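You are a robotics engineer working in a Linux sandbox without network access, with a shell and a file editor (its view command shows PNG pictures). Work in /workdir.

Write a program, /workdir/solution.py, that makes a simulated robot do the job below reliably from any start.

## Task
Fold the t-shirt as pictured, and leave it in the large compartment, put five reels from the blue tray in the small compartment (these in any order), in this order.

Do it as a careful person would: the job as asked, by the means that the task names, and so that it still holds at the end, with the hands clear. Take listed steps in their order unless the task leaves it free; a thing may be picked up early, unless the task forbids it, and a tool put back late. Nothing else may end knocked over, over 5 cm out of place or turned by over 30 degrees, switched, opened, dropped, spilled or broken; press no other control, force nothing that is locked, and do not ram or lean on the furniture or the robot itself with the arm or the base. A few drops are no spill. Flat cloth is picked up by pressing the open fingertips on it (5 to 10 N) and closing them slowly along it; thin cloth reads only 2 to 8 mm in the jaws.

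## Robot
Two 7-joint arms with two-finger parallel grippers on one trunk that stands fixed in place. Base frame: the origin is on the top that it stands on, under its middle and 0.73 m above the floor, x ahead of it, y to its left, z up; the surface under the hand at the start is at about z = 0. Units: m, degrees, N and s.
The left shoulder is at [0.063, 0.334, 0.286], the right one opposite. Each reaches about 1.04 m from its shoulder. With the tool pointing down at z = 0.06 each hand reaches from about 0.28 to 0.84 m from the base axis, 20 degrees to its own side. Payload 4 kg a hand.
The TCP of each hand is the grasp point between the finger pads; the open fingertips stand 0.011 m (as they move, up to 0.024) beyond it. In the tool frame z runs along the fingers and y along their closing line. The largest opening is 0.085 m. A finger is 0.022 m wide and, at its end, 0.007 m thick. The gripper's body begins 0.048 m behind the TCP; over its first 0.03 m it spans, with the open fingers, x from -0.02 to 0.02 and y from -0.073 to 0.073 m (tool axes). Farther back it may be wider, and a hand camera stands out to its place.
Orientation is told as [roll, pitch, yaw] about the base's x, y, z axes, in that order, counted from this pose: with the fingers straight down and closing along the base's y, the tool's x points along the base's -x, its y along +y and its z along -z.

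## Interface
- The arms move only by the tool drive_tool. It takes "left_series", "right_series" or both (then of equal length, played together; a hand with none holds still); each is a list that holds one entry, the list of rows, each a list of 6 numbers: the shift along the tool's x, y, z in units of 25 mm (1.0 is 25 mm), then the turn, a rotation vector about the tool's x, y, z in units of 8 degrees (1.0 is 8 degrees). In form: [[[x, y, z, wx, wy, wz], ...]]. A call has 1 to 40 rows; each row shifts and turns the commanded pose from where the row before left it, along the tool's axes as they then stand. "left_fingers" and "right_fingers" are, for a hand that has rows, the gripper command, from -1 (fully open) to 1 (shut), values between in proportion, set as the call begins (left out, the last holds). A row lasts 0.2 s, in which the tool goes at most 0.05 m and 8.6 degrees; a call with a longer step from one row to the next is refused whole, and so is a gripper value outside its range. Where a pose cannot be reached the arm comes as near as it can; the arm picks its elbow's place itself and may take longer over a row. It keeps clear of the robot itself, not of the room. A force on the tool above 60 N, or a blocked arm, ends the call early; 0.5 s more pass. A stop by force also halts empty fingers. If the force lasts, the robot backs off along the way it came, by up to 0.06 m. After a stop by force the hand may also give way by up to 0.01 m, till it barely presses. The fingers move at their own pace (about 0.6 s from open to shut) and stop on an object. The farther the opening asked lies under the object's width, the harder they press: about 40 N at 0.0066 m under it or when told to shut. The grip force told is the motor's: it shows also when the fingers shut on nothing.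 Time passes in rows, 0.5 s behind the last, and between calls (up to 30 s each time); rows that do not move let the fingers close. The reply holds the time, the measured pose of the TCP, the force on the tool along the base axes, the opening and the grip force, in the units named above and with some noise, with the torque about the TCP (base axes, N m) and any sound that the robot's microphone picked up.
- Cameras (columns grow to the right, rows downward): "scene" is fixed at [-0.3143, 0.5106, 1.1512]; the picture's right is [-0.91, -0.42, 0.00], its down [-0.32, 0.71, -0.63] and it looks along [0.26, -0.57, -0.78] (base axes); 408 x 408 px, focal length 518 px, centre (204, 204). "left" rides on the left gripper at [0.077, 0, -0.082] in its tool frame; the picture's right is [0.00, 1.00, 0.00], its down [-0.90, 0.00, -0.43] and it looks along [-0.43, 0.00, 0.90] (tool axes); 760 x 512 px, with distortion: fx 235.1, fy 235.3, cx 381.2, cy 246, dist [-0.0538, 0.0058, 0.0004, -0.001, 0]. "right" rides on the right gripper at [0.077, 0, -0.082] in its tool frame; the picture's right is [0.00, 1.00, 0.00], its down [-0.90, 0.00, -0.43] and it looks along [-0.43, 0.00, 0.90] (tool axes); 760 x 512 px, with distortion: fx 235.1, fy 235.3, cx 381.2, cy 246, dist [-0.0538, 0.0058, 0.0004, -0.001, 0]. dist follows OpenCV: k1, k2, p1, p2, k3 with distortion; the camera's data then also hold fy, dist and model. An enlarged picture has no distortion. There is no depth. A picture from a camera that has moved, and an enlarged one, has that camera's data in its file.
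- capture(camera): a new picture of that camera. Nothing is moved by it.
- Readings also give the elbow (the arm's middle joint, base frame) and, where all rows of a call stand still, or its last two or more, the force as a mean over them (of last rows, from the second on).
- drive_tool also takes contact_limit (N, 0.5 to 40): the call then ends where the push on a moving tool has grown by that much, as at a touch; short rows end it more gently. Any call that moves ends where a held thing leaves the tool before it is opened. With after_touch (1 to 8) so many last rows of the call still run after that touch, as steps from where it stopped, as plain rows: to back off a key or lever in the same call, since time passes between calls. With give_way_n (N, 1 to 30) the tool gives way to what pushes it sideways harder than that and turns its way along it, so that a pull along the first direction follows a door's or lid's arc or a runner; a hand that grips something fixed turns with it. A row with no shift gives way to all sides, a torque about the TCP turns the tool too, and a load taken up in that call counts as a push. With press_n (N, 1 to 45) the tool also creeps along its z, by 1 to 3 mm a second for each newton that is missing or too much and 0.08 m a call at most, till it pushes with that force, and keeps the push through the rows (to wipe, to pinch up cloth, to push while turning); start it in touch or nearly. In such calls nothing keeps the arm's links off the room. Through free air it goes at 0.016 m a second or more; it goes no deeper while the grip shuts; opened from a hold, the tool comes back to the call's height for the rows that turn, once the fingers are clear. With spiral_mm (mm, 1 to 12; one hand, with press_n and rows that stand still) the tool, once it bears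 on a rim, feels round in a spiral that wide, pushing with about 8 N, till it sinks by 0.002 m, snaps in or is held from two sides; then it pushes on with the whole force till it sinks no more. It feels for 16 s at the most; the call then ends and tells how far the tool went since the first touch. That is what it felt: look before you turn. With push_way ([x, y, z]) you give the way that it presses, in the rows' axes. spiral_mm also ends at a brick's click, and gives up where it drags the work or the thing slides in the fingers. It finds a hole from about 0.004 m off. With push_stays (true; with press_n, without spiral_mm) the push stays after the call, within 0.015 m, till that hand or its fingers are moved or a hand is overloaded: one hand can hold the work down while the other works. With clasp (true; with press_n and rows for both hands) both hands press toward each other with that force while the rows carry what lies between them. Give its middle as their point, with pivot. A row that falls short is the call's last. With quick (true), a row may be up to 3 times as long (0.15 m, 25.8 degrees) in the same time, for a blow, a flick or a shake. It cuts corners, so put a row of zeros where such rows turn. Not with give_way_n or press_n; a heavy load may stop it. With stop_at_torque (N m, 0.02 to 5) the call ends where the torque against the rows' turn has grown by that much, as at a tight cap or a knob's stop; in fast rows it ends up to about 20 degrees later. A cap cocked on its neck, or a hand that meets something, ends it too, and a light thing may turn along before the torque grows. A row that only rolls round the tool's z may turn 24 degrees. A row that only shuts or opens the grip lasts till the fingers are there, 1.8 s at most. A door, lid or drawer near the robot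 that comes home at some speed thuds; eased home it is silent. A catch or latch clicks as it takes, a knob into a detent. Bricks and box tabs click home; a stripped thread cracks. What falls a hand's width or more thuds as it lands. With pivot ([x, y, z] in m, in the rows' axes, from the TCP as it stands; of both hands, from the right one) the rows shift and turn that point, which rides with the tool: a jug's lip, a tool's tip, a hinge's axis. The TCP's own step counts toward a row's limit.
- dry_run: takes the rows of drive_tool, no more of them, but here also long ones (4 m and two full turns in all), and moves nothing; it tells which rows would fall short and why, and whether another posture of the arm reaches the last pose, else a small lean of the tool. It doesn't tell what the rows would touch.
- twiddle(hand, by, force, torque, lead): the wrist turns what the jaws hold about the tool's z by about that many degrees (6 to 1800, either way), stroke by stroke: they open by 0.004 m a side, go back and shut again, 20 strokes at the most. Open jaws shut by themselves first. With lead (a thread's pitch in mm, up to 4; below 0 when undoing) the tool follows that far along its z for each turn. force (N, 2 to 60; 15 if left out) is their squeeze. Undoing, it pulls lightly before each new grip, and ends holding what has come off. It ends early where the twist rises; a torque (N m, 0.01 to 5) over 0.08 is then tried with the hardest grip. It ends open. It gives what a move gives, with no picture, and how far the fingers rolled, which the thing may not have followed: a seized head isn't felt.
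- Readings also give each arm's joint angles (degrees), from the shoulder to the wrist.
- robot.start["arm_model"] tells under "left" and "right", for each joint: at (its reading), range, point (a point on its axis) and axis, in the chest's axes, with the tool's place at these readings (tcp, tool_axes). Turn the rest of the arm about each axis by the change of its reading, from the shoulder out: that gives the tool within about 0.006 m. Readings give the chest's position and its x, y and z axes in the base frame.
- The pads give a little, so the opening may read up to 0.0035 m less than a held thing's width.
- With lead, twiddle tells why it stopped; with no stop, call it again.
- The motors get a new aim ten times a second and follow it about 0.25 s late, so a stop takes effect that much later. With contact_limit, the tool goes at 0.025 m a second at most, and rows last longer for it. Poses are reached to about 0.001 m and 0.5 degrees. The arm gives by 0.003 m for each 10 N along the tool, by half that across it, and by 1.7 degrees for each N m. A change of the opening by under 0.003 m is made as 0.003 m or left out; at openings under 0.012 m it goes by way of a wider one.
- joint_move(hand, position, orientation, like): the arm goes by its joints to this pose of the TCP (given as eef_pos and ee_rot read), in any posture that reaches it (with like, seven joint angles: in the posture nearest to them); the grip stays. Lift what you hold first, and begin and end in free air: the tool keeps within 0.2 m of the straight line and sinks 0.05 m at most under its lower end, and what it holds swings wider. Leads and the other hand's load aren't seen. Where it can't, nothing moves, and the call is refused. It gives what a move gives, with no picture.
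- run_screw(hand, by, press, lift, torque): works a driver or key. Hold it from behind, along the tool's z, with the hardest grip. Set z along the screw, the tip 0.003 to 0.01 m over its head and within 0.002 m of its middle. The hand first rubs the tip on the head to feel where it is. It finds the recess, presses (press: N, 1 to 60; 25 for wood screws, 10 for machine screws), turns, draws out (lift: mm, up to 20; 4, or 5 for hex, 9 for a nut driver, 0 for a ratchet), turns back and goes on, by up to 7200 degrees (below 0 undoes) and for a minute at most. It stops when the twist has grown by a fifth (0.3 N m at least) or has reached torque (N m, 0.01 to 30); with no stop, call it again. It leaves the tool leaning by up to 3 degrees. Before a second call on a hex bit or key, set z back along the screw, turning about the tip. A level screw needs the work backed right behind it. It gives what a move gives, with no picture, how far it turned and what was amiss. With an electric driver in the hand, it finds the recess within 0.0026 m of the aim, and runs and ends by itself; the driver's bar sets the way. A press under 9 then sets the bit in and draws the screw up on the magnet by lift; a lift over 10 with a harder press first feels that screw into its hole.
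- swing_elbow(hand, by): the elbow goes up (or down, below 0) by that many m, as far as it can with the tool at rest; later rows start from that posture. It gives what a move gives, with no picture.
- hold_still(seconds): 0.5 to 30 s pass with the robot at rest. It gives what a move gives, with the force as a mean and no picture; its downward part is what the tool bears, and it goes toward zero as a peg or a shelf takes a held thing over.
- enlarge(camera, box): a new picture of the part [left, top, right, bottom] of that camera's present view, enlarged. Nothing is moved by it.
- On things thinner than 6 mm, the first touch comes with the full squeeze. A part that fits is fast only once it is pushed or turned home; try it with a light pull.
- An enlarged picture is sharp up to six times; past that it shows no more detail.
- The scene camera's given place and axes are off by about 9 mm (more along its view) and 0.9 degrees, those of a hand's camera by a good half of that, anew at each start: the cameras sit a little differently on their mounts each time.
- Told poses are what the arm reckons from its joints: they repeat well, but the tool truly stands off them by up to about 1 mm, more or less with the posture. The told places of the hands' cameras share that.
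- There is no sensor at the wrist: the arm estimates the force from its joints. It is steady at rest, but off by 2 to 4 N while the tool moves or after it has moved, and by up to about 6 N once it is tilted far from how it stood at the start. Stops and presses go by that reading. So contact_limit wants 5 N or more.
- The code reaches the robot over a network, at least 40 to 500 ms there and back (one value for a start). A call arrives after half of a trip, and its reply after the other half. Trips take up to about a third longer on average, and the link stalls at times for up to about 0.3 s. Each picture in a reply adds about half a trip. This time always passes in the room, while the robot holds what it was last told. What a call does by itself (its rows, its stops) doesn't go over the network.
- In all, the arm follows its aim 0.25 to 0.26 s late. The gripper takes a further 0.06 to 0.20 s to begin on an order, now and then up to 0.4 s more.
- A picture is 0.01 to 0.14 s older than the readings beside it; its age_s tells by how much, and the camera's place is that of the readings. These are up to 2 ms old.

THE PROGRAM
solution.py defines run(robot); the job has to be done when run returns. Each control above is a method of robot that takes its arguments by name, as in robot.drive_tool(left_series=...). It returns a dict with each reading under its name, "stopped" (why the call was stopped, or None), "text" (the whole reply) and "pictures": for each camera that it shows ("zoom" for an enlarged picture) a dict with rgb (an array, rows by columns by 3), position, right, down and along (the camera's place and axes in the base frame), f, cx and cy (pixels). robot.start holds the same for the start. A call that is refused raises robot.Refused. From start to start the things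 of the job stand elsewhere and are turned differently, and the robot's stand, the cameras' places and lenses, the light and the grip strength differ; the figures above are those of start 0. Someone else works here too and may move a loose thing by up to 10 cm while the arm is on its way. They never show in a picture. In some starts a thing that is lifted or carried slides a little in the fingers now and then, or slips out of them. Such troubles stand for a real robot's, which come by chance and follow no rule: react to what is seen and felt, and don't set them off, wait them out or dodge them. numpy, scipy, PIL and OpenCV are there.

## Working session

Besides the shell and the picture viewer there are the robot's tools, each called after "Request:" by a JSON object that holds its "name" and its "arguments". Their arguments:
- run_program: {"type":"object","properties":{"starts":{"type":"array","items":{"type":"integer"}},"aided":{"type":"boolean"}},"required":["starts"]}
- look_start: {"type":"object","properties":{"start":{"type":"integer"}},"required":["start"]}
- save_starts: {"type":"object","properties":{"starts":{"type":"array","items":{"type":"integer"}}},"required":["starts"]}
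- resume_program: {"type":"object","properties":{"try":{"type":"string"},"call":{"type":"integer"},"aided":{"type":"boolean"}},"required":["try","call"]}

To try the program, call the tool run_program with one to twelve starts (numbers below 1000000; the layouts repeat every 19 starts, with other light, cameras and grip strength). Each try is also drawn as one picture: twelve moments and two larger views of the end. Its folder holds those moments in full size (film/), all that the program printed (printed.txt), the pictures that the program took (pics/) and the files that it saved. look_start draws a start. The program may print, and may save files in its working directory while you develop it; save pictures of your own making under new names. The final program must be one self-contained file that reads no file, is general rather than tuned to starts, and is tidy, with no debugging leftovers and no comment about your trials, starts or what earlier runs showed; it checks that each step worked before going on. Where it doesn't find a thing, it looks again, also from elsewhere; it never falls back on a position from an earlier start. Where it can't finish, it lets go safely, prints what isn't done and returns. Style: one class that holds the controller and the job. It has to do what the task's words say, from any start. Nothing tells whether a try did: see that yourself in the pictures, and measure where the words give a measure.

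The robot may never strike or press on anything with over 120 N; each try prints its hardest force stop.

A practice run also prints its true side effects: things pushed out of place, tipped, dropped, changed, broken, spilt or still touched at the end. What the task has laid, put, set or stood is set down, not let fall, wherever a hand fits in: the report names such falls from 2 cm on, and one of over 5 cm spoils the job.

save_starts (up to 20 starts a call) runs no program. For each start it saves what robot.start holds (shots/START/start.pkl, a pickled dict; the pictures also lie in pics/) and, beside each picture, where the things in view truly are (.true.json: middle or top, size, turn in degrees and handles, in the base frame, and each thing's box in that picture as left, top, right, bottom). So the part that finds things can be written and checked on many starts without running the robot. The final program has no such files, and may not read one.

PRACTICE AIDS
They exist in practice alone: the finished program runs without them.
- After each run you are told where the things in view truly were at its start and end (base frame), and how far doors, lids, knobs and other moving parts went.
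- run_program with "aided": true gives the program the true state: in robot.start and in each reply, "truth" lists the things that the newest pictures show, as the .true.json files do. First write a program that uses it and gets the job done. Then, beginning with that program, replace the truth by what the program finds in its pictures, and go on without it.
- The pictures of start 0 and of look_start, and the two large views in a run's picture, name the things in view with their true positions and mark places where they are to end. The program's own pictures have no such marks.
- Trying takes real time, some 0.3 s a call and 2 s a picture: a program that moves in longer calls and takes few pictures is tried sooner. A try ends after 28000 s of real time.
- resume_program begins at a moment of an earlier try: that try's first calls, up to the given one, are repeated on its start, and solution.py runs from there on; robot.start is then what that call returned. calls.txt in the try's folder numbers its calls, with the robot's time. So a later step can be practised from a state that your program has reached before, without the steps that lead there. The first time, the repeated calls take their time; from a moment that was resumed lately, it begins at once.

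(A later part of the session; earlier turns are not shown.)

View /workdir/w/m.png

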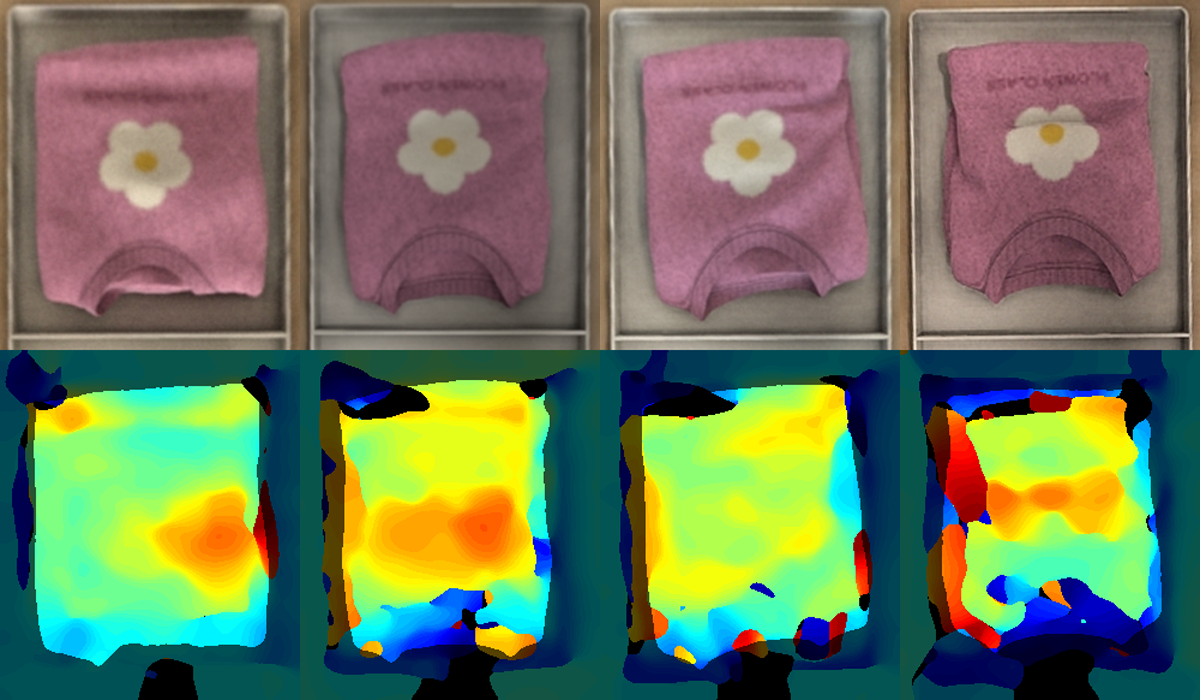

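```bash
cd /workdir; ls; wc -l src/*.py; cat src/00_head.py src/10_view.py src/12_mount.py
```

```text
__pycache__
after.py
chain.py
data.py
dev.py
exp1.py
exp10.py
exp11.py
exp12.py
exp13.py
exp14.py
exp15.py
exp16.py
exp17.py
exp18.py
exp2.py
exp3.py
exp4.py
exp5.py
exp6.py
exp7.py
exp8.py
exp9.py
fake.py
first.py
folds.py
kin.py
lays.py
lib.py
mkdata.py
mont.py
old
pics
runs
shots
show.sh
solution.py
src
start0
summ.py
t2.py
t_a.py
t_cal.py
t_ctl.py
t_fake1.py
t_fake2.py
t_fake3.py
t_find.py
t_gap.py
t_h.py
t_heap.py
t_heap2.py
t_hem.py
t_jm.py
t_pinch.py
t_print.py
t_rect.py
t_rope.py
t_shirt.py
t_st.py
t_states.py
t_tips.py
t_tuck.py
w
  161 src/00_head.py
   66 src/10_view.py
   42 src/12_mount.py
  104 src/14_find.py
  131 src/16_shirt.py
  161 src/50_motion.py
   85 src/55_posture.py
   85 src/60_look.py
  101 src/65_rigid.py
  209 src/70_spread.py
  188 src/75_fold.py
  131 src/80_reels.py
   56 src/90_job.py
 1520 total
"""Spread and fold a t-shirt, lay it in the kit tray, then move five reels into the tray."""
from itertools import count
from types import SimpleNamespace

import cv2
import numpy as np
from scipy import ndimage
from scipy.optimize import least_squares
from scipy.spatial import cKDTree
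from scipy.spatial.transform import Rotation

HANDS = ("left", "right")
SIDE = {"left": 1.0, "right": -1.0}
DOWN = np.diag([-1.0, 1.0, -1.0])   # tool axes with the fingers straight down
UP = np.array([0.0, 0.0, 1.0])
UPPER_ARM, FOREARM = 0.421, 0.314
WRIST = 0.31                        # from the wrist joint to the TCP
OPEN = 0.085                        # largest opening of the jaws
WALL = 0.65                         # x of the wall behind the bench
TIPS = 0.0243                       # from the TCP to the closed fingertips
MIDDLE = -0.15                      # y of the strip of bench on which both hands work
PANEL_HALF, PANEL_LEAN = 0.21, 30.0  # half the leaflet's width, and how far it leans back
TRAY = (0.1775, 0.1175, 0.022)      # the kit tray: half its length, half its width, its height
FLOOR = 0.004                       # height of the trays' floors
LARGE, SMALL = 0.039, -0.137        # middles of the compartments along the kit tray
REEL, REEL_TOP = 0.033, 0.026       # a reel's width, and the height of its top in a tray
CARRY = 0.038                       # how high a reel is lifted on its way
HAND_OVER = np.array([0.448, -0.54, 0.0])   # where the leaflet goes from one hand to the other
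PARKED = np.array([0.448, -0.97, 0.0])      # and where it waits
PATIENCE = 1700                     # no new attempt on the shirt begins after so many seconds


class Failed(Exception):
    """A step did not work out."""


# ---------------------------------------------------------------- geometry

def unit(v):
    v = np.asarray(v, float)
    return v / max(np.linalg.norm(v), 1e-12)


def at(xy, z):
    return np.array([xy[0], xy[1], z], float)


def heading(degrees):
    return np.array([np.cos(np.radians(degrees)), np.sin(np.radians(degrees))])


def bearing(v):
    return float(np.degrees(np.arctan2(v[1], v[0])))


def left_of(v):
    return np.array([-v[1], v[0]], float)


def turn(axis, degrees):
    """Rotation matrix about a unit axis."""
    x, y, z = axis
    k = np.array([[0, -z, y], [z, 0, -x], [-y, x, 0]])
    a = np.radians(degrees)
    return np.eye(3) + np.sin(a) * k + (1 - np.cos(a)) * k @ k


def placed(pose, points):
    """Points (flat or with height) of a thing's own frame in the base frame, for its pose (x, y, turn)."""
    points = np.asarray(points, float)
    size = points.shape[-1]
    return points @ turn(UP, pose[2])[:size, :size].T + at(pose, 0)[:size]


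def own(pose, points):
    """Flat points of the base frame in a thing's own frame."""
    return (np.asarray(points, float) - pose[:2]) @ turn(UP, pose[2])[:2, :2]


def rpy(roll=0.0, pitch=0.0, yaw=0.0):
    return Rotation.from_euler("xyz", [roll, pitch, yaw], degrees=True).as_matrix() @ DOWN


def tool(along, closing):
    """Tool axes from the way the fingers point and their closing line."""
    z = unit(along)
    y = np.asarray(closing, float)
    y = unit(y - z * (y @ z))
    return np.column_stack([np.cross(y, z), y, z])


def rotvec(matrix):
    return Rotation.from_matrix(matrix).as_rotvec()


def tip_length(gap):
    """How far the fingertips stand beyond the TCP at this opening."""
    return float(np.interp(gap, [0.0, 0.02, 0.043, 0.06, 0.075, OPEN],
                           [0.0243, 0.0238, 0.0217, 0.0187, 0.0148, 0.011]))


def wall_room(tcp, rot):
    """Room (m) left between the wall and the gripper with its camera."""
    parts = [([0.077, 0, -0.082], 0.04), ([0, 0.05, -0.06], 0.028), ([0, -0.05, -0.06], 0.028),
             ([0, 0, -WRIST], 0.055)]
    return min(WALL - (tcp + rot @ centre)[0] - radius for centre, radius in parts)


def flip_if(rot, wrong):
    """The same grip with the camera on the other side, if it is on the wrong one."""
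    return rot @ turn(UP, 180) if wrong else rot


def with_tips_at(xy, z, rot):
    """The pose that has the closed fingertips at this place."""
    return at(xy, z) - TIPS * rot[:, 2], rot


def raised(pose, by):
    return pose[0] + by * UP, pose[1]


def together(steps):
    """The paths of the hands from a list of steps, each of which has a pose for every hand."""
    return {hand: [step[hand] for step in steps] for hand in steps[0]}


def project(cam, points):
    """Pixels of points given in the base frame."""
    d = np.asarray(points, float) - cam["position"]
    depth = np.maximum(d @ cam["along"], 1e-4)
    x, y = d @ cam["right"] / depth, d @ cam["down"] / depth
    if cam.get("dist") is not None:
        k1, k2, p1, p2, k3 = cam["dist"]
        r2 = np.minimum(x * x + y * y, 9.0)
        g = 1 + r2 * (k1 + r2 * (k2 + r2 * k3))
        x, y = (x * g + 2 * p1 * x * y + p2 * (r2 + 2 * x * x),
                y * g + p1 * (r2 + 2 * y * y) + 2 * p2 * x * y)
    return np.stack([cam["cx"] + cam["f"] * x, cam["cy"] + cam.get("fy", cam["f"]) * y], -1)


def rays(cam, pixels):
    """Lines of sight of pixels, in the base frame."""
    pixels = np.asarray(pixels, float)
    x0 = (pixels[..., 0] - cam["cx"]) / cam["f"]
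    y0 = (pixels[..., 1] - cam["cy"]) / cam.get("fy", cam["f"])
    x, y = x0, y0
    if cam.get("dist") is not None:
        k1, k2, p1, p2, k3 = cam["dist"]
        for _ in range(10):
            r2 = x * x + y * y
            g = 1 + r2 * (k1 + r2 * (k2 + r2 * k3))
            x, y = ((x0 - 2 * p1 * x * y - p2 * (r2 + 2 * x * x)) / g,
                    (y0 - p1 * (r2 + 2 * y * y) - 2 * p2 * x * y) / g)
    return x[..., None] * cam["right"] + y[..., None] * cam["down"] + cam["along"]


def on_plane(cam, pixels, z=0.0):
    d = rays(cam, pixels)
    return cam["position"] + d * ((z - cam["position"][2]) / d[..., 2])[..., None]


# ---------------------------------------------------------------- pictures

def chroma(rgb, blur):
    """Log red/green and log blue/green: nearly the same in light and in shade."""
    log = np.log(cv2.GaussianBlur(rgb.astype(np.float32), (0, 0), blur) + 4)
    return np.dstack([log[..., 0] - log[..., 1], log[..., 2] - log[..., 1]])


def disc(radius):
    return cv2.getStructuringElement(cv2.MORPH_ELLIPSE, (2 * int(radius) + 1,) * 2)


def opened(mask, radius):
    return cv2.morphologyEx(mask.astype(np.uint8), cv2.MORPH_OPEN, disc(radius)) > 0


def closed(mask, radius):
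    return cv2.morphologyEx(mask.astype(np.uint8), cv2.MORPH_CLOSE, disc(radius)) > 0


def largest(mask):
    count, labels, stats, _ = cv2.connectedComponentsWithStats(mask.astype(np.uint8))
    return labels == 1 + np.argmax(stats[1:, cv2.CC_STAT_AREA]) if count > 1 else mask.astype(bool)


def free_of_gripper(cam):
    """The part of a hand camera's picture that its own gripper leaves free."""
    rows, columns = np.mgrid[:cam["rgb"].shape[0], :cam["rgb"].shape[1]]
    x, y = (columns - cam["cx"]) / cam["f"], (rows - cam["cy"]) / cam["f"]
    brightest = cv2.GaussianBlur(cam["rgb"].max(-1), (0, 0), 1.5)
    gripper = (y > 0.13 + 0.55 * np.maximum(np.abs(x) - 0.6, 0)) & (brightest < 0.5 * np.median(brightest))
    return cv2.dilate(gripper.astype(np.uint8), disc(0.035 * cam["f"])) == 0


def lookup(cam, image, points, order=0):
    """An image's values at points of the room; nan where the camera does not see them."""
    pixels = project(cam, points)
    image = np.where(cam["free"], image, np.nan).astype(np.float32)
    return ndimage.map_coordinates(image, [pixels[..., 1], pixels[..., 0]], order=order, cval=np.nan)


def top_view(cam, area, z, res=0.001):
    """A picture redrawn as seen from straight above, on the level plane at height z."""
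    x, y = np.meshgrid(np.arange(area[1], area[0], -res), np.arange(area[3], area[2], -res), indexing="ij")
    pixels = project(cam, np.dstack([x, y, np.full_like(x, z)])).astype(np.float32)
    rgb = cv2.remap(cam["rgb"], pixels, None, cv2.INTER_CUBIC, borderMode=cv2.BORDER_REPLICATE)
    return SimpleNamespace(
        rgb=rgb, res=res, corner=np.array([area[1], area[3]]), xy=np.dstack([x, y]),
        seen=cv2.remap(cam["free"].astype(np.uint8), pixels, None, cv2.INTER_NEAREST) > 0,
        light=cv2.GaussianBlur(rgb.astype(np.float32).mean(-1), (0, 0), 1.0),
        tint=chroma(rgb, 1.2) - cam.get("wood", 0.0))


def sample(view, image, xy):
    """The values of one of a top view's images at flat points."""
    cells = np.moveaxis((view.corner - np.asarray(xy, float)) / view.res, -1, 0)
    return ndimage.map_coordinates(image.astype(np.float32), cells, order=1)


def wood_colour(cam):
    """The bench's chroma as this camera sees it."""
    view = top_view(cam, (0.05, 0.6, -0.75, 0.35), 0.0, 0.004)
    colours = view.tint[view.seen & (view.light > 50)]
    return np.median(colours[colours[:, 1] < np.percentile(colours[:, 1], 40)], axis=0)


def remounted(cam, offset):
    """A camera's data with its mount shifted (m) and turned (rad) along its own axes."""
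    axes = np.column_stack([cam["right"], cam["down"], cam["along"]])
    right, down, along = (axes @ Rotation.from_rotvec(offset[3:]).as_matrix()).T
    return dict(cam, position=cam["position"] + axes @ offset[:3], right=right, down=down, along=along)


def mount_offsets(pictures):
    """How the hand cameras truly sit: the offsets that let the sight lines of like spots meet."""
    sift, spots = cv2.SIFT_create(2500, contrastThreshold=0.02, enable_precise_upscale=True), []
    for hand, cam in pictures:
        gray = cv2.cvtColor(cam["rgb"], cv2.COLOR_RGB2GRAY)
        points, looks = sift.detectAndCompute(gray, cam["free"].astype(np.uint8))
        axes = np.column_stack([cam["right"], cam["down"], cam["along"]])
        lines = rays(cam, [point.pt for point in points]) @ axes
        spots.append((lines / np.linalg.norm(lines, axis=1, keepdims=True), looks))
    pairs = []
    for i, j in zip(*np.triu_indices(len(pictures), 1)):
        found = cv2.BFMatcher().knnMatch(spots[i][1], spots[j][1], k=2)
        index = np.array([(a.queryIdx, a.trainIdx) for a, b in found if a.distance < 0.75 * b.distance])
        if len(index) >= 8:
            pairs.append((i, j, spots[i][0][index[:, 0]], spots[j][0][index[:, 1]]))
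    usual = np.tile([0.004] * 3 + [0.007] * 3, 2)

    def misses(offsets):
        cams = [remounted(cam, offsets.reshape(2, 6)[HANDS.index(hand)]) for hand, cam in pictures]
        angles = [np.zeros(0)]
        for i, j, a, b in pairs:
            a, b = (d @ np.array([cams[k][axis] for axis in ("right", "down", "along")]) for k, d in ((i, a), (j, b)))
            span = cams[j]["position"] - cams[i]["position"]
            n, m = np.cross(span, a), np.cross(span, b)
            angles.append(np.sum(n * b, axis=1) / np.sqrt(np.sum(n * n + m * m, axis=1) + 1e-9))
        return np.concatenate(angles)

    offsets = np.zeros(12)
    for gate in (0.05, 0.015, 0.006, 0.004):
        good = np.abs(misses(offsets)) < gate
        offsets = least_squares(lambda o: np.r_[misses(o)[good] * 2 / gate, 0.5 * o / usual], offsets,
                                loss="soft_l1", x_scale=usual).x
    return dict(zip(HANDS, offsets.reshape(2, 6)))
```

```bash
cd /workdir; cat src/16_shirt.py src/70_spread.py
```

```text
# ---------------------------------------------------------------- seeing the shirt
# The shirt's own frame begins in the middle of its hem; x runs to the collar, y to the left.

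HEM_HALF, LENGTH = 0.16, 0.435
SLEEVE_TIP = (0.32, 0.247)
LEFT_HALF = [(0.0, HEM_HALF), (0.257, HEM_HALF), (0.25, 0.213), SLEEVE_TIP, (0.39, 0.137), (0.422, 0.064),
             (LENGTH, 0.052), (0.42, 0.02)]
RIGHT_HALF = [(x, -y) for x, y in LEFT_HALF[::-1]]
WHOLE = LEFT_HALF + RIGHT_HALF + LEFT_HALF[:1]
HEM = [(0.12, -HEM_HALF), (0.0, -HEM_HALF), (0.0, HEM_HALF), (0.12, HEM_HALF)]
SHOULDERS = {1: [(0.2, HEM_HALF)] + LEFT_HALF[1:] + RIGHT_HALF[:4],
             -1: LEFT_HALF[-4:] + RIGHT_HALF[:-1] + [(0.2, -HEM_HALF)]}
PRINT_AREA = 0.003                  # of the pale print on its front
PACKET = (0.22, 0.18)               # its length and width when folded


def shirt_in(cam, z=0.003):
    """The shirt in a picture: its region, its border with the outward normals, and its print."""
    view = top_view(cam, (0.0, WALL, -0.75, 0.42), z)
    red, blue = np.moveaxis(view.tint, -1, 0)
    pink = view.seen & (red > 0.06) & (red < 0.75) & (blue + 0.4 * red > 0.36) & (blue > 0.6 * red + 0.05)
    pink = largest(opened(pink, 3))
    if pink.sum() < 2000:
        return None
    light, weight = (cv2.blur(pink * image, (81, 81)) for image in (view.light, np.float32(1)))
    pale = (red < -0.04) & (red > -0.28) & (blue > 0.1) & (view.light * weight > 1.15 * light + 0.1)
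    mask = ndimage.binary_fill_holes(largest(closed(pink | pale & closed(pink, 30), 2)))
    cells = max(cv2.findContours(mask.astype(np.uint8), cv2.RETR_EXTERNAL, cv2.CHAIN_APPROX_NONE)[0], key=len)[:, 0]
    border = view.xy[cells[:, 1], cells[:, 0]]
    step = np.roll(border, -6, axis=0) - np.roll(border, 6, axis=0)
    normals = np.c_[step[:, 1], -step[:, 0]] / np.maximum(np.linalg.norm(step, axis=1, keepdims=True), 1e-9)
    clear = sample(view, view.seen, border + 0.004 * normals) > 0.5
    return SimpleNamespace(view=view, mask=mask, border=border[clear][::2], normals=normals[clear][::2],
                           middle=view.xy[mask].mean(0), area=mask.sum() * view.res ** 2, pale=opened(pale, 2))


def chain(corners):
    """Points every 5 mm along a clockwise chain of corners, with their outward normals."""
    points, normals = [], []
    for a, b in zip(np.array(corners[:-1]), np.array(corners[1:])):
        count = max(int(np.linalg.norm(b - a) / 0.005), 1)
        points += [a + (b - a) * (k + 0.5) / count for k in range(count)]
        normals += [left_of(unit(b - a))] * count
    return np.array(points), np.array(normals)


def settle(shirt, corners, pose):
    """Draw a part of the shirt's pattern onto its border. Returns the pose and the share that fits."""
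    points, normals = chain(corners)
    tree = cKDTree(np.c_[shirt.border, 0.015 * shirt.normals])
    for reach in (0.025, 0.018, 0.014, 0.011, 0.01):
        here, outward = placed(pose, points), placed((0, 0, pose[2]), normals)
        distance, index = tree.query(np.c_[here, 0.015 * outward])
        near = distance < reach
        if near.sum() < 10:
            return pose, 0.0
        lever = here - pose[:2]
        rows = np.c_[outward, np.radians(lever[:, 0] * outward[:, 1] - lever[:, 1] * outward[:, 0])][near]
        gaps = np.sum((shirt.border[index] - here) * outward, 1)[near]
        pose = pose + np.linalg.solve(rows.T @ rows + np.diag([0.1, 0.1, 1e-7]), rows.T @ gaps)
    return pose, near.mean()


def match(shirt, corners):
    """The pose at which a part of the shirt's pattern fits its border best, and the share that fits."""
    points, normals = chain(corners)
    middle, votes = points.mean(0), []
    for angle in range(-180, 180, 4):
        i, j = np.nonzero(placed((0, 0, angle), normals) @ shirt.normals[::2].T > 0.96)
        spots = shirt.border[::2][j] - placed((0, 0, angle), points - middle)[i]
        counts, x, y = np.histogram2d(*spots.T, bins=(100, 150), range=((-0.1, 0.7), (-0.75, 0.45)))
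        counts = ndimage.gaussian_filter(counts, 0.8)
        a, b = np.unravel_index(np.argmax(counts), counts.shape)
        votes.append((counts[a, b], np.r_[placed((x[a] + 0.004, y[b] + 0.004, angle), -middle), angle]))
    votes.sort(key=lambda vote: -vote[0])
    return max((settle(shirt, corners, pose) for _, pose in votes[:14]), key=lambda fit: fit[1])


def tip_near(shirt, guess, way, radius):
    """The point of the border within this radius that lies farthest this way."""
    near = shirt.border[np.linalg.norm(shirt.border - guess, axis=1) < radius]
    if not len(near):
        raise Failed("a corner of the shirt is not where it should be")
    return near[np.argmax(near @ way)]


def bite(shirt, tip, depth=0.017):
    """The point this deep in the cloth from one of its tips."""
    cloth = shirt.view.xy[shirt.mask]
    return tip + depth * unit(cloth[np.linalg.norm(cloth - tip, axis=1) < 0.04].mean(0) - tip)


def flaps(depth, res):
    """How much cloth stands out from the bulk of a heap around each place, given the depth inside its border."""
    radius = min(0.06, 0.8 * depth.max())
    out = np.maximum(ndimage.distance_transform_edt(depth < radius) * res - radius, 0) * (depth > 0)
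    return ndimage.gaussian_filter(out, 0.02 / res)


def print_share(shirt, pose, start, end):
    """How much of the print shows on the shirt's middle line, from start to end."""
    x, y = own(pose, shirt.view.xy[shirt.pale]).T
    return np.sum((x > start) & (x < end) & (np.abs(y) < 0.06)) * shirt.view.res ** 2 / PRINT_AREA


def extent(shirt, pose, starts, way):
    """How far the cloth goes this way from points on it; all in the frame of that pose."""
    steps = np.arange(0, 0.5, 0.001)
    points = placed(pose, np.array(starts, float)[:, None] + steps[:, None] * np.array(way))
    return steps[np.argmin(sample(shirt.view, shirt.mask, points) > 0.5, axis=1)]


def oblong(shirt, pose, length):
    """Measure a folded shirt that lies about at this pose and is about this long.

    Returns its pose (the middle of its near end), its widths from near to far, and where
    it begins and ends along lines from its right side to its left.
    """
    along, across = np.linspace(0.02, length - 0.03, 9), np.linspace(-0.068, 0.068, 9)
    for _ in range(3):
        left, right = (extent(shirt, pose, np.c_[along, 0 * along], (0, s)) for s in (1, -1))
        slope, shift = least_squares(lambda k: k[0] * along + k[1] - (left - right) / 2, [0.0, 0.0],
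                                     loss="soft_l1", f_scale=0.002).x
        pose = np.r_[placed(pose, (0, shift)), pose[2] + np.degrees(np.arctan(slope))]
        near, far = (length / 2 + s * extent(shirt, pose, np.c_[0 * across + length / 2, across], (s, 0))
                     for s in (-1, 1))
        start = np.median(near)
        pose = np.r_[placed(pose, (start, 0)), pose[2]]
    return SimpleNamespace(pose=pose, widths=left + right, near=near - start, far=far - start)

    # ------------------------------------------------------------ taking hold of cloth

    def touch_down(self, goals):
        """Lower the fingertips to these poses, or only till they bear on thick cloth."""
        for _ in goals:
            if not self.drive({hand: [goal] for hand, goal in goals.items()}, 0.05, contact_limit=20):
                return
            for hand in goals:
                push = self.state[hand + "_wrist_force"][2]
                if push > 15:
                    goals[hand] = raised(self.pose(hand), 0.0002 * (push - 10))
        self.drive({hand: [goal] for hand, goal in goals.items()}, 0.02)

    def pinch(self, grips, gap=0.032, height=0.1):
        """Press the open fingertips on the cloth and close them; the grips have the tips on the bench."""
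        self.travel({hand: raised(grip, 0.03) for hand, grip in grips.items()}, dict.fromkeys(grips, gap), height)
        for clearance in (0.0005, -0.001, -0.002):
            self.touch_down({hand: raised(grip, clearance + np.abs(grip[1][2, :2]) @ (0.008, 0.4 * gap))
                             for hand, grip in grips.items()})
            self.jaws(dict.fromkeys(grips, 0))
            grips = {hand: grip for hand, grip in grips.items() if not self.holds(hand)}
            if not grips:
                return
            self.move({hand: [raised(grip, 0.03)] for hand, grip in grips.items()}, 0.1)
            self.jaws(dict.fromkeys(grips, gap))
        self.check_hold(grips)

    def check_hold(self, hands):
        for hand in hands:
            if not self.holds(hand):
                raise Failed(f"the {hand} hand has no hold of the cloth")

    def carry(self, steps, speed=0.2, spin=40.0, **options):
        """Take cloth through these steps."""
        self.move(together(steps), speed, spin, **options)
        self.check_hold(steps[0])

    def release(self, hands, stroke=(0.0, 0.0), gaps=(0.04, 0.04)):
        """Let cloth go, stroking its edge down along the way; the jaws open to the first gap, then to the second."""
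        self.jaws(dict.fromkeys(hands, gaps[0]))
        self.move({hand: [self.pose(hand)[0] + at(stroke, 0.004), self.pose(hand)[0] + at(1.1 * np.array(stroke), 0.07)]
                   for hand in hands}, 0.12, gaps=dict.fromkeys(hands, gaps[1]))

    def facing(self, x, z, half, lean=0.0):
        """Both hands over the middle of the bench, so far to either side, with their cameras inward."""
        return {hand: self.fingers_at(hand, (x, MIDDLE + s * half), z, (0, -s), (lean, 0.0)) for hand, s in SIDE.items()}

    def straight_up(self, z):
        return {hand: self.fingers_at(hand, self.tips(hand)[:2], z, self.pose(hand)[1][:2, 0]) for hand in HANDS}

    def span(self):
        return np.linalg.norm(self.tips("left") - self.tips("right"))

    # ------------------------------------------------------------ spreading the shirt

    def draw_out(self, hand):
        """Let the shirt hang from one hand, and lay it out along the wall as a rope."""
        s = SIDE[hand]
        start = -0.22 if hand == "left" else 0.04

        def step(x, along, z):
            return {hand: self.fingers_at(hand, (x, start + s * along), z, (0, -s))}
        x, y, z = self.tips(hand)
        lifted = self.way_round(hand, self.pose(hand), step(x, max(s * (y - start), 0.0), max(z, 0.3))[hand])
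        self.carry([{hand: lifted}, step(0.47, 0.0, 0.54)], 0.28, 50, rest=2)
        self.carry([step(0.5, 0.35, 0.16), step(0.5, 0.55, 0.02)], 0.28, 50)

    def first_hold(self, shirt, way=None, hand="left"):
        """Take the shirt at its end that lies this way, or else at its largest flap. Returns the hand."""
        depth = ndimage.distance_transform_edt(shirt.mask) * shirt.view.res
        inner = depth > 0.013
        points = shirt.view.xy[inner]
        worth = flaps(depth, shirt.view.res)[inner] if way is None else points @ way
        worth -= np.abs((np.abs(own(self.place["kit tray"], points)) - TRAY[:2]).max(1)) < 0.035
        for post, room in [(reel, 0.07) for reel in self.reels] + [((0, 0), 0.13), (self.base("right"), 0.13)]:
            worth -= np.linalg.norm(points - post, axis=1) < room
        worth -= points[:, 0] > 0.565
        x, y = points[np.argmax(worth)]
        hand = "right" if y < -0.34 else "left" if y > 0.08 else hand
        if hand == "right":
            self.rest()
        self.pinch({hand: self.fingers_at(hand, (min(x, 0.565), y), 0.0, (0, -SIDE[hand]), level=True)}, 0.04, 0.18)
        return hand

    def tip_grip(self, hand, shirt, tip):
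        x, y = bite(shirt, tip)
        return self.fingers_at(hand, (min(x, 0.568), y), 0.0, (0, -SIDE[hand]), level=True)

    def shake_out(self, hand):
        """Hang the shirt from one lowest point after another, till the hands hold two far corners."""
        for turns in range(5):
            other = HANDS[1 - HANDS.index(hand)]
            self.draw_out(hand)
            rope = shirt_in(self.overview(other))
            if rope is None:
                raise Failed("the shirt is out of sight")
            distances = np.linalg.norm(rope.border - self.tips(hand)[:2], axis=1)
            if distances.max() < 0.435 - 0.02 * max(turns - 1, 0):
                self.release([hand])
                self.rest(hand)
            self.pinch({other: self.tip_grip(other, rope, rope.border[np.argmax(distances)])}, 0.036)
            if self.holds(hand):
                return self.lay_between()
            hand = other
        raise Failed("the shirt does not unfold")

    def lay_between(self):
        """Lift the shirt between both hands, and lay what hangs from them toward the robot."""
        half = min(self.span() + 0.01, 0.46) / 2
        way = [self.facing(x, z, half) for x, z in ((0.38, 0.41), (0.235, 0.385), (0.48, 0.08), (0.56, 0.016))]
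        self.carry([self.straight_up(0.2)] + way, 0.23)
        self.release(HANDS)

    def lay_by_sleeves(self, shirt, pose, side):
        """Take both sleeves, one of which lies free on this side of the shirt, and lay it with its hem free."""
        free, other = placed(pose, (SLEEVE_TIP[0], side * SLEEVE_TIP[1])), placed(pose, (0.355, -side * 0.19))
        free = tip_near(shirt, free, unit(free - placed(pose, (0.27, 0.0))), 0.05)
        tips = sorted([free, tip_near(shirt, other, unit(other - free), 0.12)], key=lambda tip: -tip[1])
        self.rest()
        self.pinch({hand: self.tip_grip(hand, shirt, tip) for hand, tip in zip(HANDS, tips)}, 0.036)
        self.lay_between()

    def lay_by_hem(self, shirt, pose):
        """Hang the shirt from its hem's corners, and lay it with the collar toward the wall."""
        grips = {}
        for hand, s in SIDE.items():
            along, inward = heading(pose[2]), heading(pose[2] - s * 90)
            corner = tip_near(shirt, placed(pose, (0.0, s * HEM_HALF)), -along - inward, 0.035)
            grips[hand] = self.fingers_at(hand, corner + 0.01 * along + 0.015 * inward, 0.0, inward, level=True)
        self.rest()
        self.pinch(grips)
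        half = min(self.span(), 0.292) / 2
        self.carry([self.straight_up(0.13)] + [self.facing(x, z, half, lean) for x, z, lean in (
            (0.41, 0.465, 0.0), (0.595, 0.44, 0.45), (0.595, 0.4, 0.45), (0.525, 0.33, 0.3), (0.37, 0.18, 0.0))], 0.22)
        self.carry([self.facing(x, z, half) for x, z in ((0.26, 0.08), (0.188, 0.018))])
        self.release(HANDS)

    @staticmethod
    def lies_flat(shirt, pose):
        """Whether the shirt lies spread out, with room to fold it. Its cuffs may be tucked under."""
        pose, share = settle(shirt, WHOLE, pose)
        pattern = np.array(WHOLE, np.float32)
        beyond = max(-cv2.pointPolygonTest(pattern, point, True) for point in own(pose, shirt.border).tolist())
        sleeves = min(extent(shirt, pose, [(0.31, 0.0)], (0, s))[0] for s in (1, -1))
        return (share > 0.65 and beyond < 0.02 and sleeves > 0.17
                and 0.14 < pose[0] < 0.185 and abs(pose[1] - MIDDLE) < 0.03 and abs(pose[2]) < 7)

    def spread(self, fresh):
        """Work the shirt till it lies flat and face down; one that is not fresh is shaken out first. Returns its pose.

        A shake-out leaves a sleeve free, a lay by the sleeves frees the hem, a lay by the hem spreads it.
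        The shirt keeps its face as long as the left hand takes its left side.
        """
        left_to_try = {"sleeves", "hem", "fold"} if fresh else set()
        while self.state["time"] < PATIENCE:
            shirt = self.see_shirt()
            pose, share = match(shirt, HEM)
            hem_free = share > 0.68 and shirt.area > 0.075 and abs(pose[2]) < 75
            face_up = hem_free and print_share(shirt, pose, 0.2, 0.35) > 0.4
            if hem_free and not face_up and "fold" in left_to_try and self.lies_flat(shirt, pose):
                return settle(shirt, WHOLE, pose)[0]
            fits = {side: match(shirt, corners) for side, corners in SHOULDERS.items()}
            side = max(fits, key=lambda s: fits[s][1])
            corners = placed(pose, HEM[1:3])
            try:
                if "sleeves" in left_to_try and fits[side][1] > 0.75 and abs(fits[side][0][2]) > 90:
                    left_to_try.remove("sleeves")
                    self.lay_by_sleeves(shirt, fits[side][0], side)
                elif ("hem" in left_to_try and hem_free and not face_up
                      and np.all((corners > (0.22, -0.42)) & (corners < (0.595, 0.12)))):
                    left_to_try.remove("hem")
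                    self.lay_by_hem(shirt, pose)
                else:
                    left_to_try = {"sleeves", "hem", "fold"}
                    if face_up:
                        self.shake_out(self.first_hold(shirt, heading(pose[2] + 150), "right"))
                    else:
                        self.shake_out(self.first_hold(shirt, None if fresh and shirt.area < 0.05 else heading(150)))
            except Failed as trouble:
                self.recover(trouble)
        raise Failed("the shirt would not lie flat")

    def put_down_cloth(self):
        """After a miss or a slip: lay down what the hands still hold."""
        holding = [hand for hand in HANDS if self.holds(hand)]
        empty = [hand for hand in HANDS if hand not in holding]
        if empty:
            self.jaws({hand: max(self.gap(hand), 0.04) for hand in empty})
        for hand in empty:
            self.lift_off(hand)
        if max((self.tips(hand)[2] for hand in holding), default=0.0) > 0.06:
            if empty:
                self.rest(*empty)
                self.draw_out(holding[0])
            else:
                self.drive({hand: [raised(self.pose(hand), 0.04 - self.tips(hand)[2])] for hand in HANDS})
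        if holding:
            self.release(holding)

    def recover(self, trouble):
        """Go on after a step with the cloth that did not work out."""
        print(f"Trying again: {trouble}")
        for _ in range(3):
            try:
                return self.put_down_cloth()
            except Failed:
                continue
        self.let_go()
```

```bash
cd /workdir; cat src/75_fold.py src/90_job.py
```

```text
    # ------------------------------------------------------------ folding

    def arc(self, hand, end, z, rise):
        """Poses that swing the fingertips over to a place, as a flap swings about its fold."""
        start, rot = self.tips(hand)[:2], self.pose(hand)[1]
        radius = np.linalg.norm(end - start) / 2
        return [with_tips_at(start + (end - start) * (1 - np.cos(np.pi * t)) / 2,
                             0.004 + rise * radius * np.sin(np.pi * t) + (z - 0.004) * t, rot)
                for t in np.linspace(0, 1, 9)[1:]]

    def fold_side(self, pose, side, other_edge):
        """Fold one side in, then its sleeve. other_edge tells how far out the other side ends.

        The side is taken at the hem and at the armhole; this draws a tucked cuff out from under.
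        The sleeve then lies on the flap with its tip over the bench, and is turned in by that tip.
        """
        near, far = HANDS[::-1] if side > 0 else HANDS
        ahead, inward = heading(pose[2]), -side * heading(pose[2] + 90)
        extra = float(np.clip(PACKET[1] / 2 - other_edge, -0.01, 0.01)) if side > 0 else 0.0

        def spot(x, out):
            return placed(pose, (x, side * out))
        self.rest()
        fx, fy, fend = self.far_grip
        self.pinch({near: self.fingers_at(near, spot(0.018, 0.152), 0.0, ahead, (-0.28 if side < 0 else -0.15, 0), True),
                    far: self.fingers_at(far, spot(fx, fy), 0.0, ahead, level=True)}, 0.028)
        arcs = {near: self.arc(near, spot(0.018, 0.038 + 2 * extra), 0.014, 0.85),
                far: self.arc(far, spot(fx, fend + 2 * extra), 0.016, 0.85)}
        self.move(arcs, 0.12)
        self.check_hold(HANDS)
        self.release([far], 0.008 * inward, (0.02, 0.024))
        self.move({far: [self.fingers_at(far, spot(0.29, 0.06), 0.19, ahead)]}, gaps={far: 0.06})
        shirt = shirt_in(self.picture(far), 0.006)
        if shirt is None:
            raise Failed("the sleeve is out of sight")
        tip = tip_near(shirt, spot(0.315, 0.14), -inward, 0.05)
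        edge = np.mean(extent(shirt, pose, [(x, 0.0) for x in (0.215, 0.225, 0.235)], (0, -side)))
        crease = (HEM_HALF + PACKET[1] / 2 if side < 0 else PACKET[1]) - edge
        overhang = side * own(pose, tip)[1] - crease
        if overhang < 0.01:
            return self.release([near], 0.018 * inward, (0.02, 0.024))
        point = tip + min(0.008, overhang - 0.017) * inward - 0.006 * ahead
        self.pinch({far: self.fingers_at(far, point, 0.0, ahead, level=True)}, 0.028)
        self.move({far: self.arc(far, spot(own(pose, point)[0], crease - 0.136), 0.018 + 0.005 * (side > 0), 0.7)}, 0.12)
        self.check_hold(HANDS)
        self.release(HANDS, 0.018 * inward, (0.02, 0.024))

    far_grip = (0.325, 0.152, 0.052)

    def fold_sides(self, pose):
        """Fold both sides and sleeves in. Returns the measures of the strip."""
        self.fold_side(pose, -1, HEM_HALF)
        shirt = self.see_shirt()
        pose, share = settle(shirt, [(0.0, -0.07)] + LEFT_HALF[:2], pose)
        folded = extent(shirt, pose, [(x, 0.0) for x in np.linspace(0.03, 0.39, 7)], (0, -1))
        if share < 0.8 or np.abs(folded - PACKET[1] / 2).max() > 0.02:
            raise Failed("the first side did not fold straight")
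        self.fold_side(pose, 1, np.mean(folded[:4]))
        strip = oblong(self.see_shirt(0.008), pose, LENGTH - 0.01)
        if np.abs(strip.widths - PACKET[1]).max() > 0.02 or abs(strip.far.max() - LENGTH) > 0.02:
            raise Failed("the sides did not fold straight")
        return strip

    @staticmethod
    def abreast(pose, x, z, leans, tilt=0.0):
        """Both hands side by side over the folded shirt, closing along it, their cameras outside.

        leans tell how far each wrist leans to the left, tilt how far the fingers point ahead.
        """
        ahead, left = at(heading(pose[2]), 0), at(heading(pose[2] + 90), 0)
        poses = {}
        for (hand, s), lean in zip(SIDE.items(), leans):
            rot = turn(left, -tilt) @ tool(turn(ahead, -lean) @ -UP, ahead)
            poses[hand] = with_tips_at(placed(pose, (x, s * 0.067)), z, flip_if(rot, s * rot[:, 0] @ left < 0))
        return poses

    def fold_hem(self, strip):
        """Fold the hem up to the collar. Returns the measures of the packet."""
        pose, leans = strip.pose, (23, 24)
        grips = self.abreast(pose, 0.007, 0.0, leans)
        self.rest()
        self.set_upright("right", *raised(grips["right"], 0.11), 35)
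        self.pinch(grips, 0.034)
        self.carry([self.abreast(pose, x, z, leans) for x, z in
                    ((0.015, 0.04), (0.055, 0.15), (0.115, 0.19), (0.17, 0.19))])
        shirt = shirt_in(self.picture("right"), 0.006)
        if shirt is None:
            raise Failed("the collar is out of sight")
        neck = 0.3 + extent(shirt, pose, [(0.3, -y) for y in np.linspace(0.04, 0.064, 7)], (1, 0)).max()
        if not LENGTH - 0.09 < neck < LENGTH + 0.01:
            raise Failed("the strip has moved away")
        end = np.r_[placed(pose, (neck - 0.034, 0.0)), pose[2]]
        self.carry([self.abreast(end, x, z, (18, 16), tilt) for x, z, tilt in
                    ((-0.11, 0.163, 5), (-0.05, 0.11, 12), (0.0, 0.022, 18))], 0.18)
        self.release(HANDS, 0.028 * heading(pose[2]), (0.022, 0.045))
        return self.measure_packet(np.r_[placed(end, (0.03 - PACKET[0], 0.0)), pose[2]])

    def measure_packet(self, guess, z=0.014):
        shirt = self.see_shirt(z)
        packet = oblong(shirt, np.r_[shirt.middle - heading(guess[2]) * PACKET[0] / 2, guess[2]], PACKET[0])
        packet.shirt = shirt
        return packet

    @staticmethod
    def flaws(packet, slack=0.0):
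        """What keeps a folded shirt from being the leaflet's neat rectangle."""
        points = own(packet.pose, packet.shirt.border)
        size = np.array([np.median(packet.far), np.median(packet.widths)])
        outside = np.abs(points - (size[0] / 2, 0.0)) - size / 2
        found = []
        if np.abs(size - PACKET).max() > 0.017 + slack or np.abs(np.ptp(points, axis=0) - PACKET).max() > 0.017 + slack:
            found.append("it is not true to size")
        if outside[:, 1].max() > 0.01 + slack or outside[:, 0].max() > 0.015 + slack:
            found.append("something sticks out")
        return found

    def turn_into_tray(self, packet):
        """Lift the packet by its fold, and lay it the other way up in the large compartment."""
        right_edge = own((0, 0, 0), packet.shirt.border)[:, 1].min()
        self.rest()
        self.slide_tray(np.array([0.305, right_edge - 0.012 - TRAY[1], 0.0]))
        pose, leans = self.measure_packet(packet.pose).pose, (11, -11)
        self.rest()
        self.travel(self.abreast(pose, 0.015, 0.05, leans, 15), dict.fromkeys(HANDS, 0.045), 0.12)
        self.move(together([self.abreast(pose, 0.017, 0.007, leans, 15)]), 0.05)
        self.drive(together([self.abreast(pose, 0.024, 0.005, leans, 15)]), 0.02, gaps=dict.fromkeys(HANDS, 0))
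        self.check_hold(HANDS)
        self.carry([self.abreast(pose, x, z, leans, tilt) for x, z, tilt in
                    ((0.04, 0.08, 10), (0.08, 0.17, 0), (0.1, 0.245, 0))])
        tray = self.place["kit tray"]
        large = np.r_[placed(tray, (LARGE, 0.0)), tray[2]]
        self.carry([self.abreast(large, -0.12, 0.245, leans)], 0.15, rest=3)
        self.carry([self.abreast(large, x, z, leans, tilt) for x, z, tilt in
                    ((-0.12, 0.195, 0), (-0.062, 0.163, 0), (0.015, 0.094, -4), (0.068, 0.02, -7))], 0.15)
        self.release(HANDS, 0.026 * heading(tray[2]), (0.025, 0.04))

    def pack_shirt(self):
        """Spread, fold and stow the shirt, beginning anew while the result is not neat.

        Returns what is still amiss with it.
        """
        for attempt in count():
            pose = self.spread(attempt == 0)
            last = self.state["time"] > PATIENCE - 380
            try:
                packet = self.fold_hem(self.fold_sides(pose))
                if self.flaws(packet, 0.02 if last else 0.004):
                    raise Failed("the packet is not neat: " + ", ".join(self.flaws(packet)))
                self.turn_into_tray(packet)
                self.rest()
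                self.slide_tray(np.array([0.37, MIDDLE - 0.005, 0.0]))
                flaws = self.inspect()
                if not flaws or last:
                    return flaws
                raise Failed("the shirt in the tray is not neat: " + ", ".join(flaws))
            except Failed as trouble:
                self.recover(trouble)
                self.clear_middle()

    def inspect(self):
        """Look at the shirt in the large compartment. Returns what is amiss."""
        tray = self.place["kit tray"]
        packet = self.measure_packet(tray, 0.018)
        flaws = self.flaws(packet)
        if print_share(packet.shirt, packet.pose, 0.05, 0.2) < 0.6:
            flaws.append("its print is not on top")
        if np.any(np.abs(own(tray, packet.shirt.border) - (LARGE, 0.0)) > (0.137, 0.116)):
            flaws.append("it lies over the compartment's wall")
        return flaws

    def clear_middle(self):
        """Make room to spread the shirt again: take it out of the kit tray, and put that back."""
        if self.place["kit tray"][1] < -0.5:
            return
        shirt = self.see_shirt()
        if np.any(np.all(np.abs(own(self.place["kit tray"], shirt.border)) < np.add(TRAY[:2], 0.02), axis=1)):
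            for _ in range(4):
                try:
                    hand = self.first_hold(shirt, heading(150))
                    self.draw_out(hand)
                    self.release([hand])
                    break
                except Failed as trouble:
                    self.recover(trouble)
                    shirt = self.see_shirt()
        self.rest()
        self.slide_tray(self.home["kit tray"])

    # ------------------------------------------------------------ the job

    def let_go(self):
        """Set down what the hands hold where they are, and lift them off."""
        for hand in HANDS:
            if self.holds(hand):
                position = self.pose(hand)[0]
                if position[2] > 0.12:
                    self.drive({hand: [at(position, 0.12)]}, 0.1)
                self.drive({hand: [at(position, TIPS + 0.004)]}, contact_limit=8)
        self.jaws({hand: min(self.gap(hand) + 0.02, OPEN) for hand in HANDS})
        for hand in HANDS:
            self.lift_off(hand)

    def attempt(self, what, step):
        """Run a step. If it fails, let go, tell what is not done, and return False."""
        try:
            step()
            return True
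        except Failed as trouble:
            print(f"Not done: {what} ({trouble}).")
            try:
                self.let_go()
            except Failed:
                print("The hands could not be lifted off.")
            return False

    def stow_shirt(self):
        flaws = self.pack_shirt()
        if flaws:
            print("Not done: the shirt is in the tray, but " + ", and ".join(flaws) + ".")

    def stow_reels(self):
        count = self.pack_reels()
        if count < 5:
            raise Failed(f"only {count} of them are there")

    def return_tray(self):
        self.rest()
        self.slide_tray(self.home["kit tray"])

    def work(self):
        if not (self.attempt("finding the things", self.survey)
                and self.attempt("moving the leaflet aside", self.park_leaflet)
                and self.attempt("folding the shirt into the large compartment", self.stow_shirt)
                and self.attempt("putting five reels into the small compartment", self.stow_reels)):
            print("The job is not finished.")
        if "kit tray" in self.home:
            self.attempt("putting the kit tray back", self.return_tray)
        if "leaflet" in self.home:
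            self.attempt("putting the leaflet back", self.return_leaflet)
        self.attempt("taking the hands away", self.rest)


def run(robot):
    Packer(robot).work()
```

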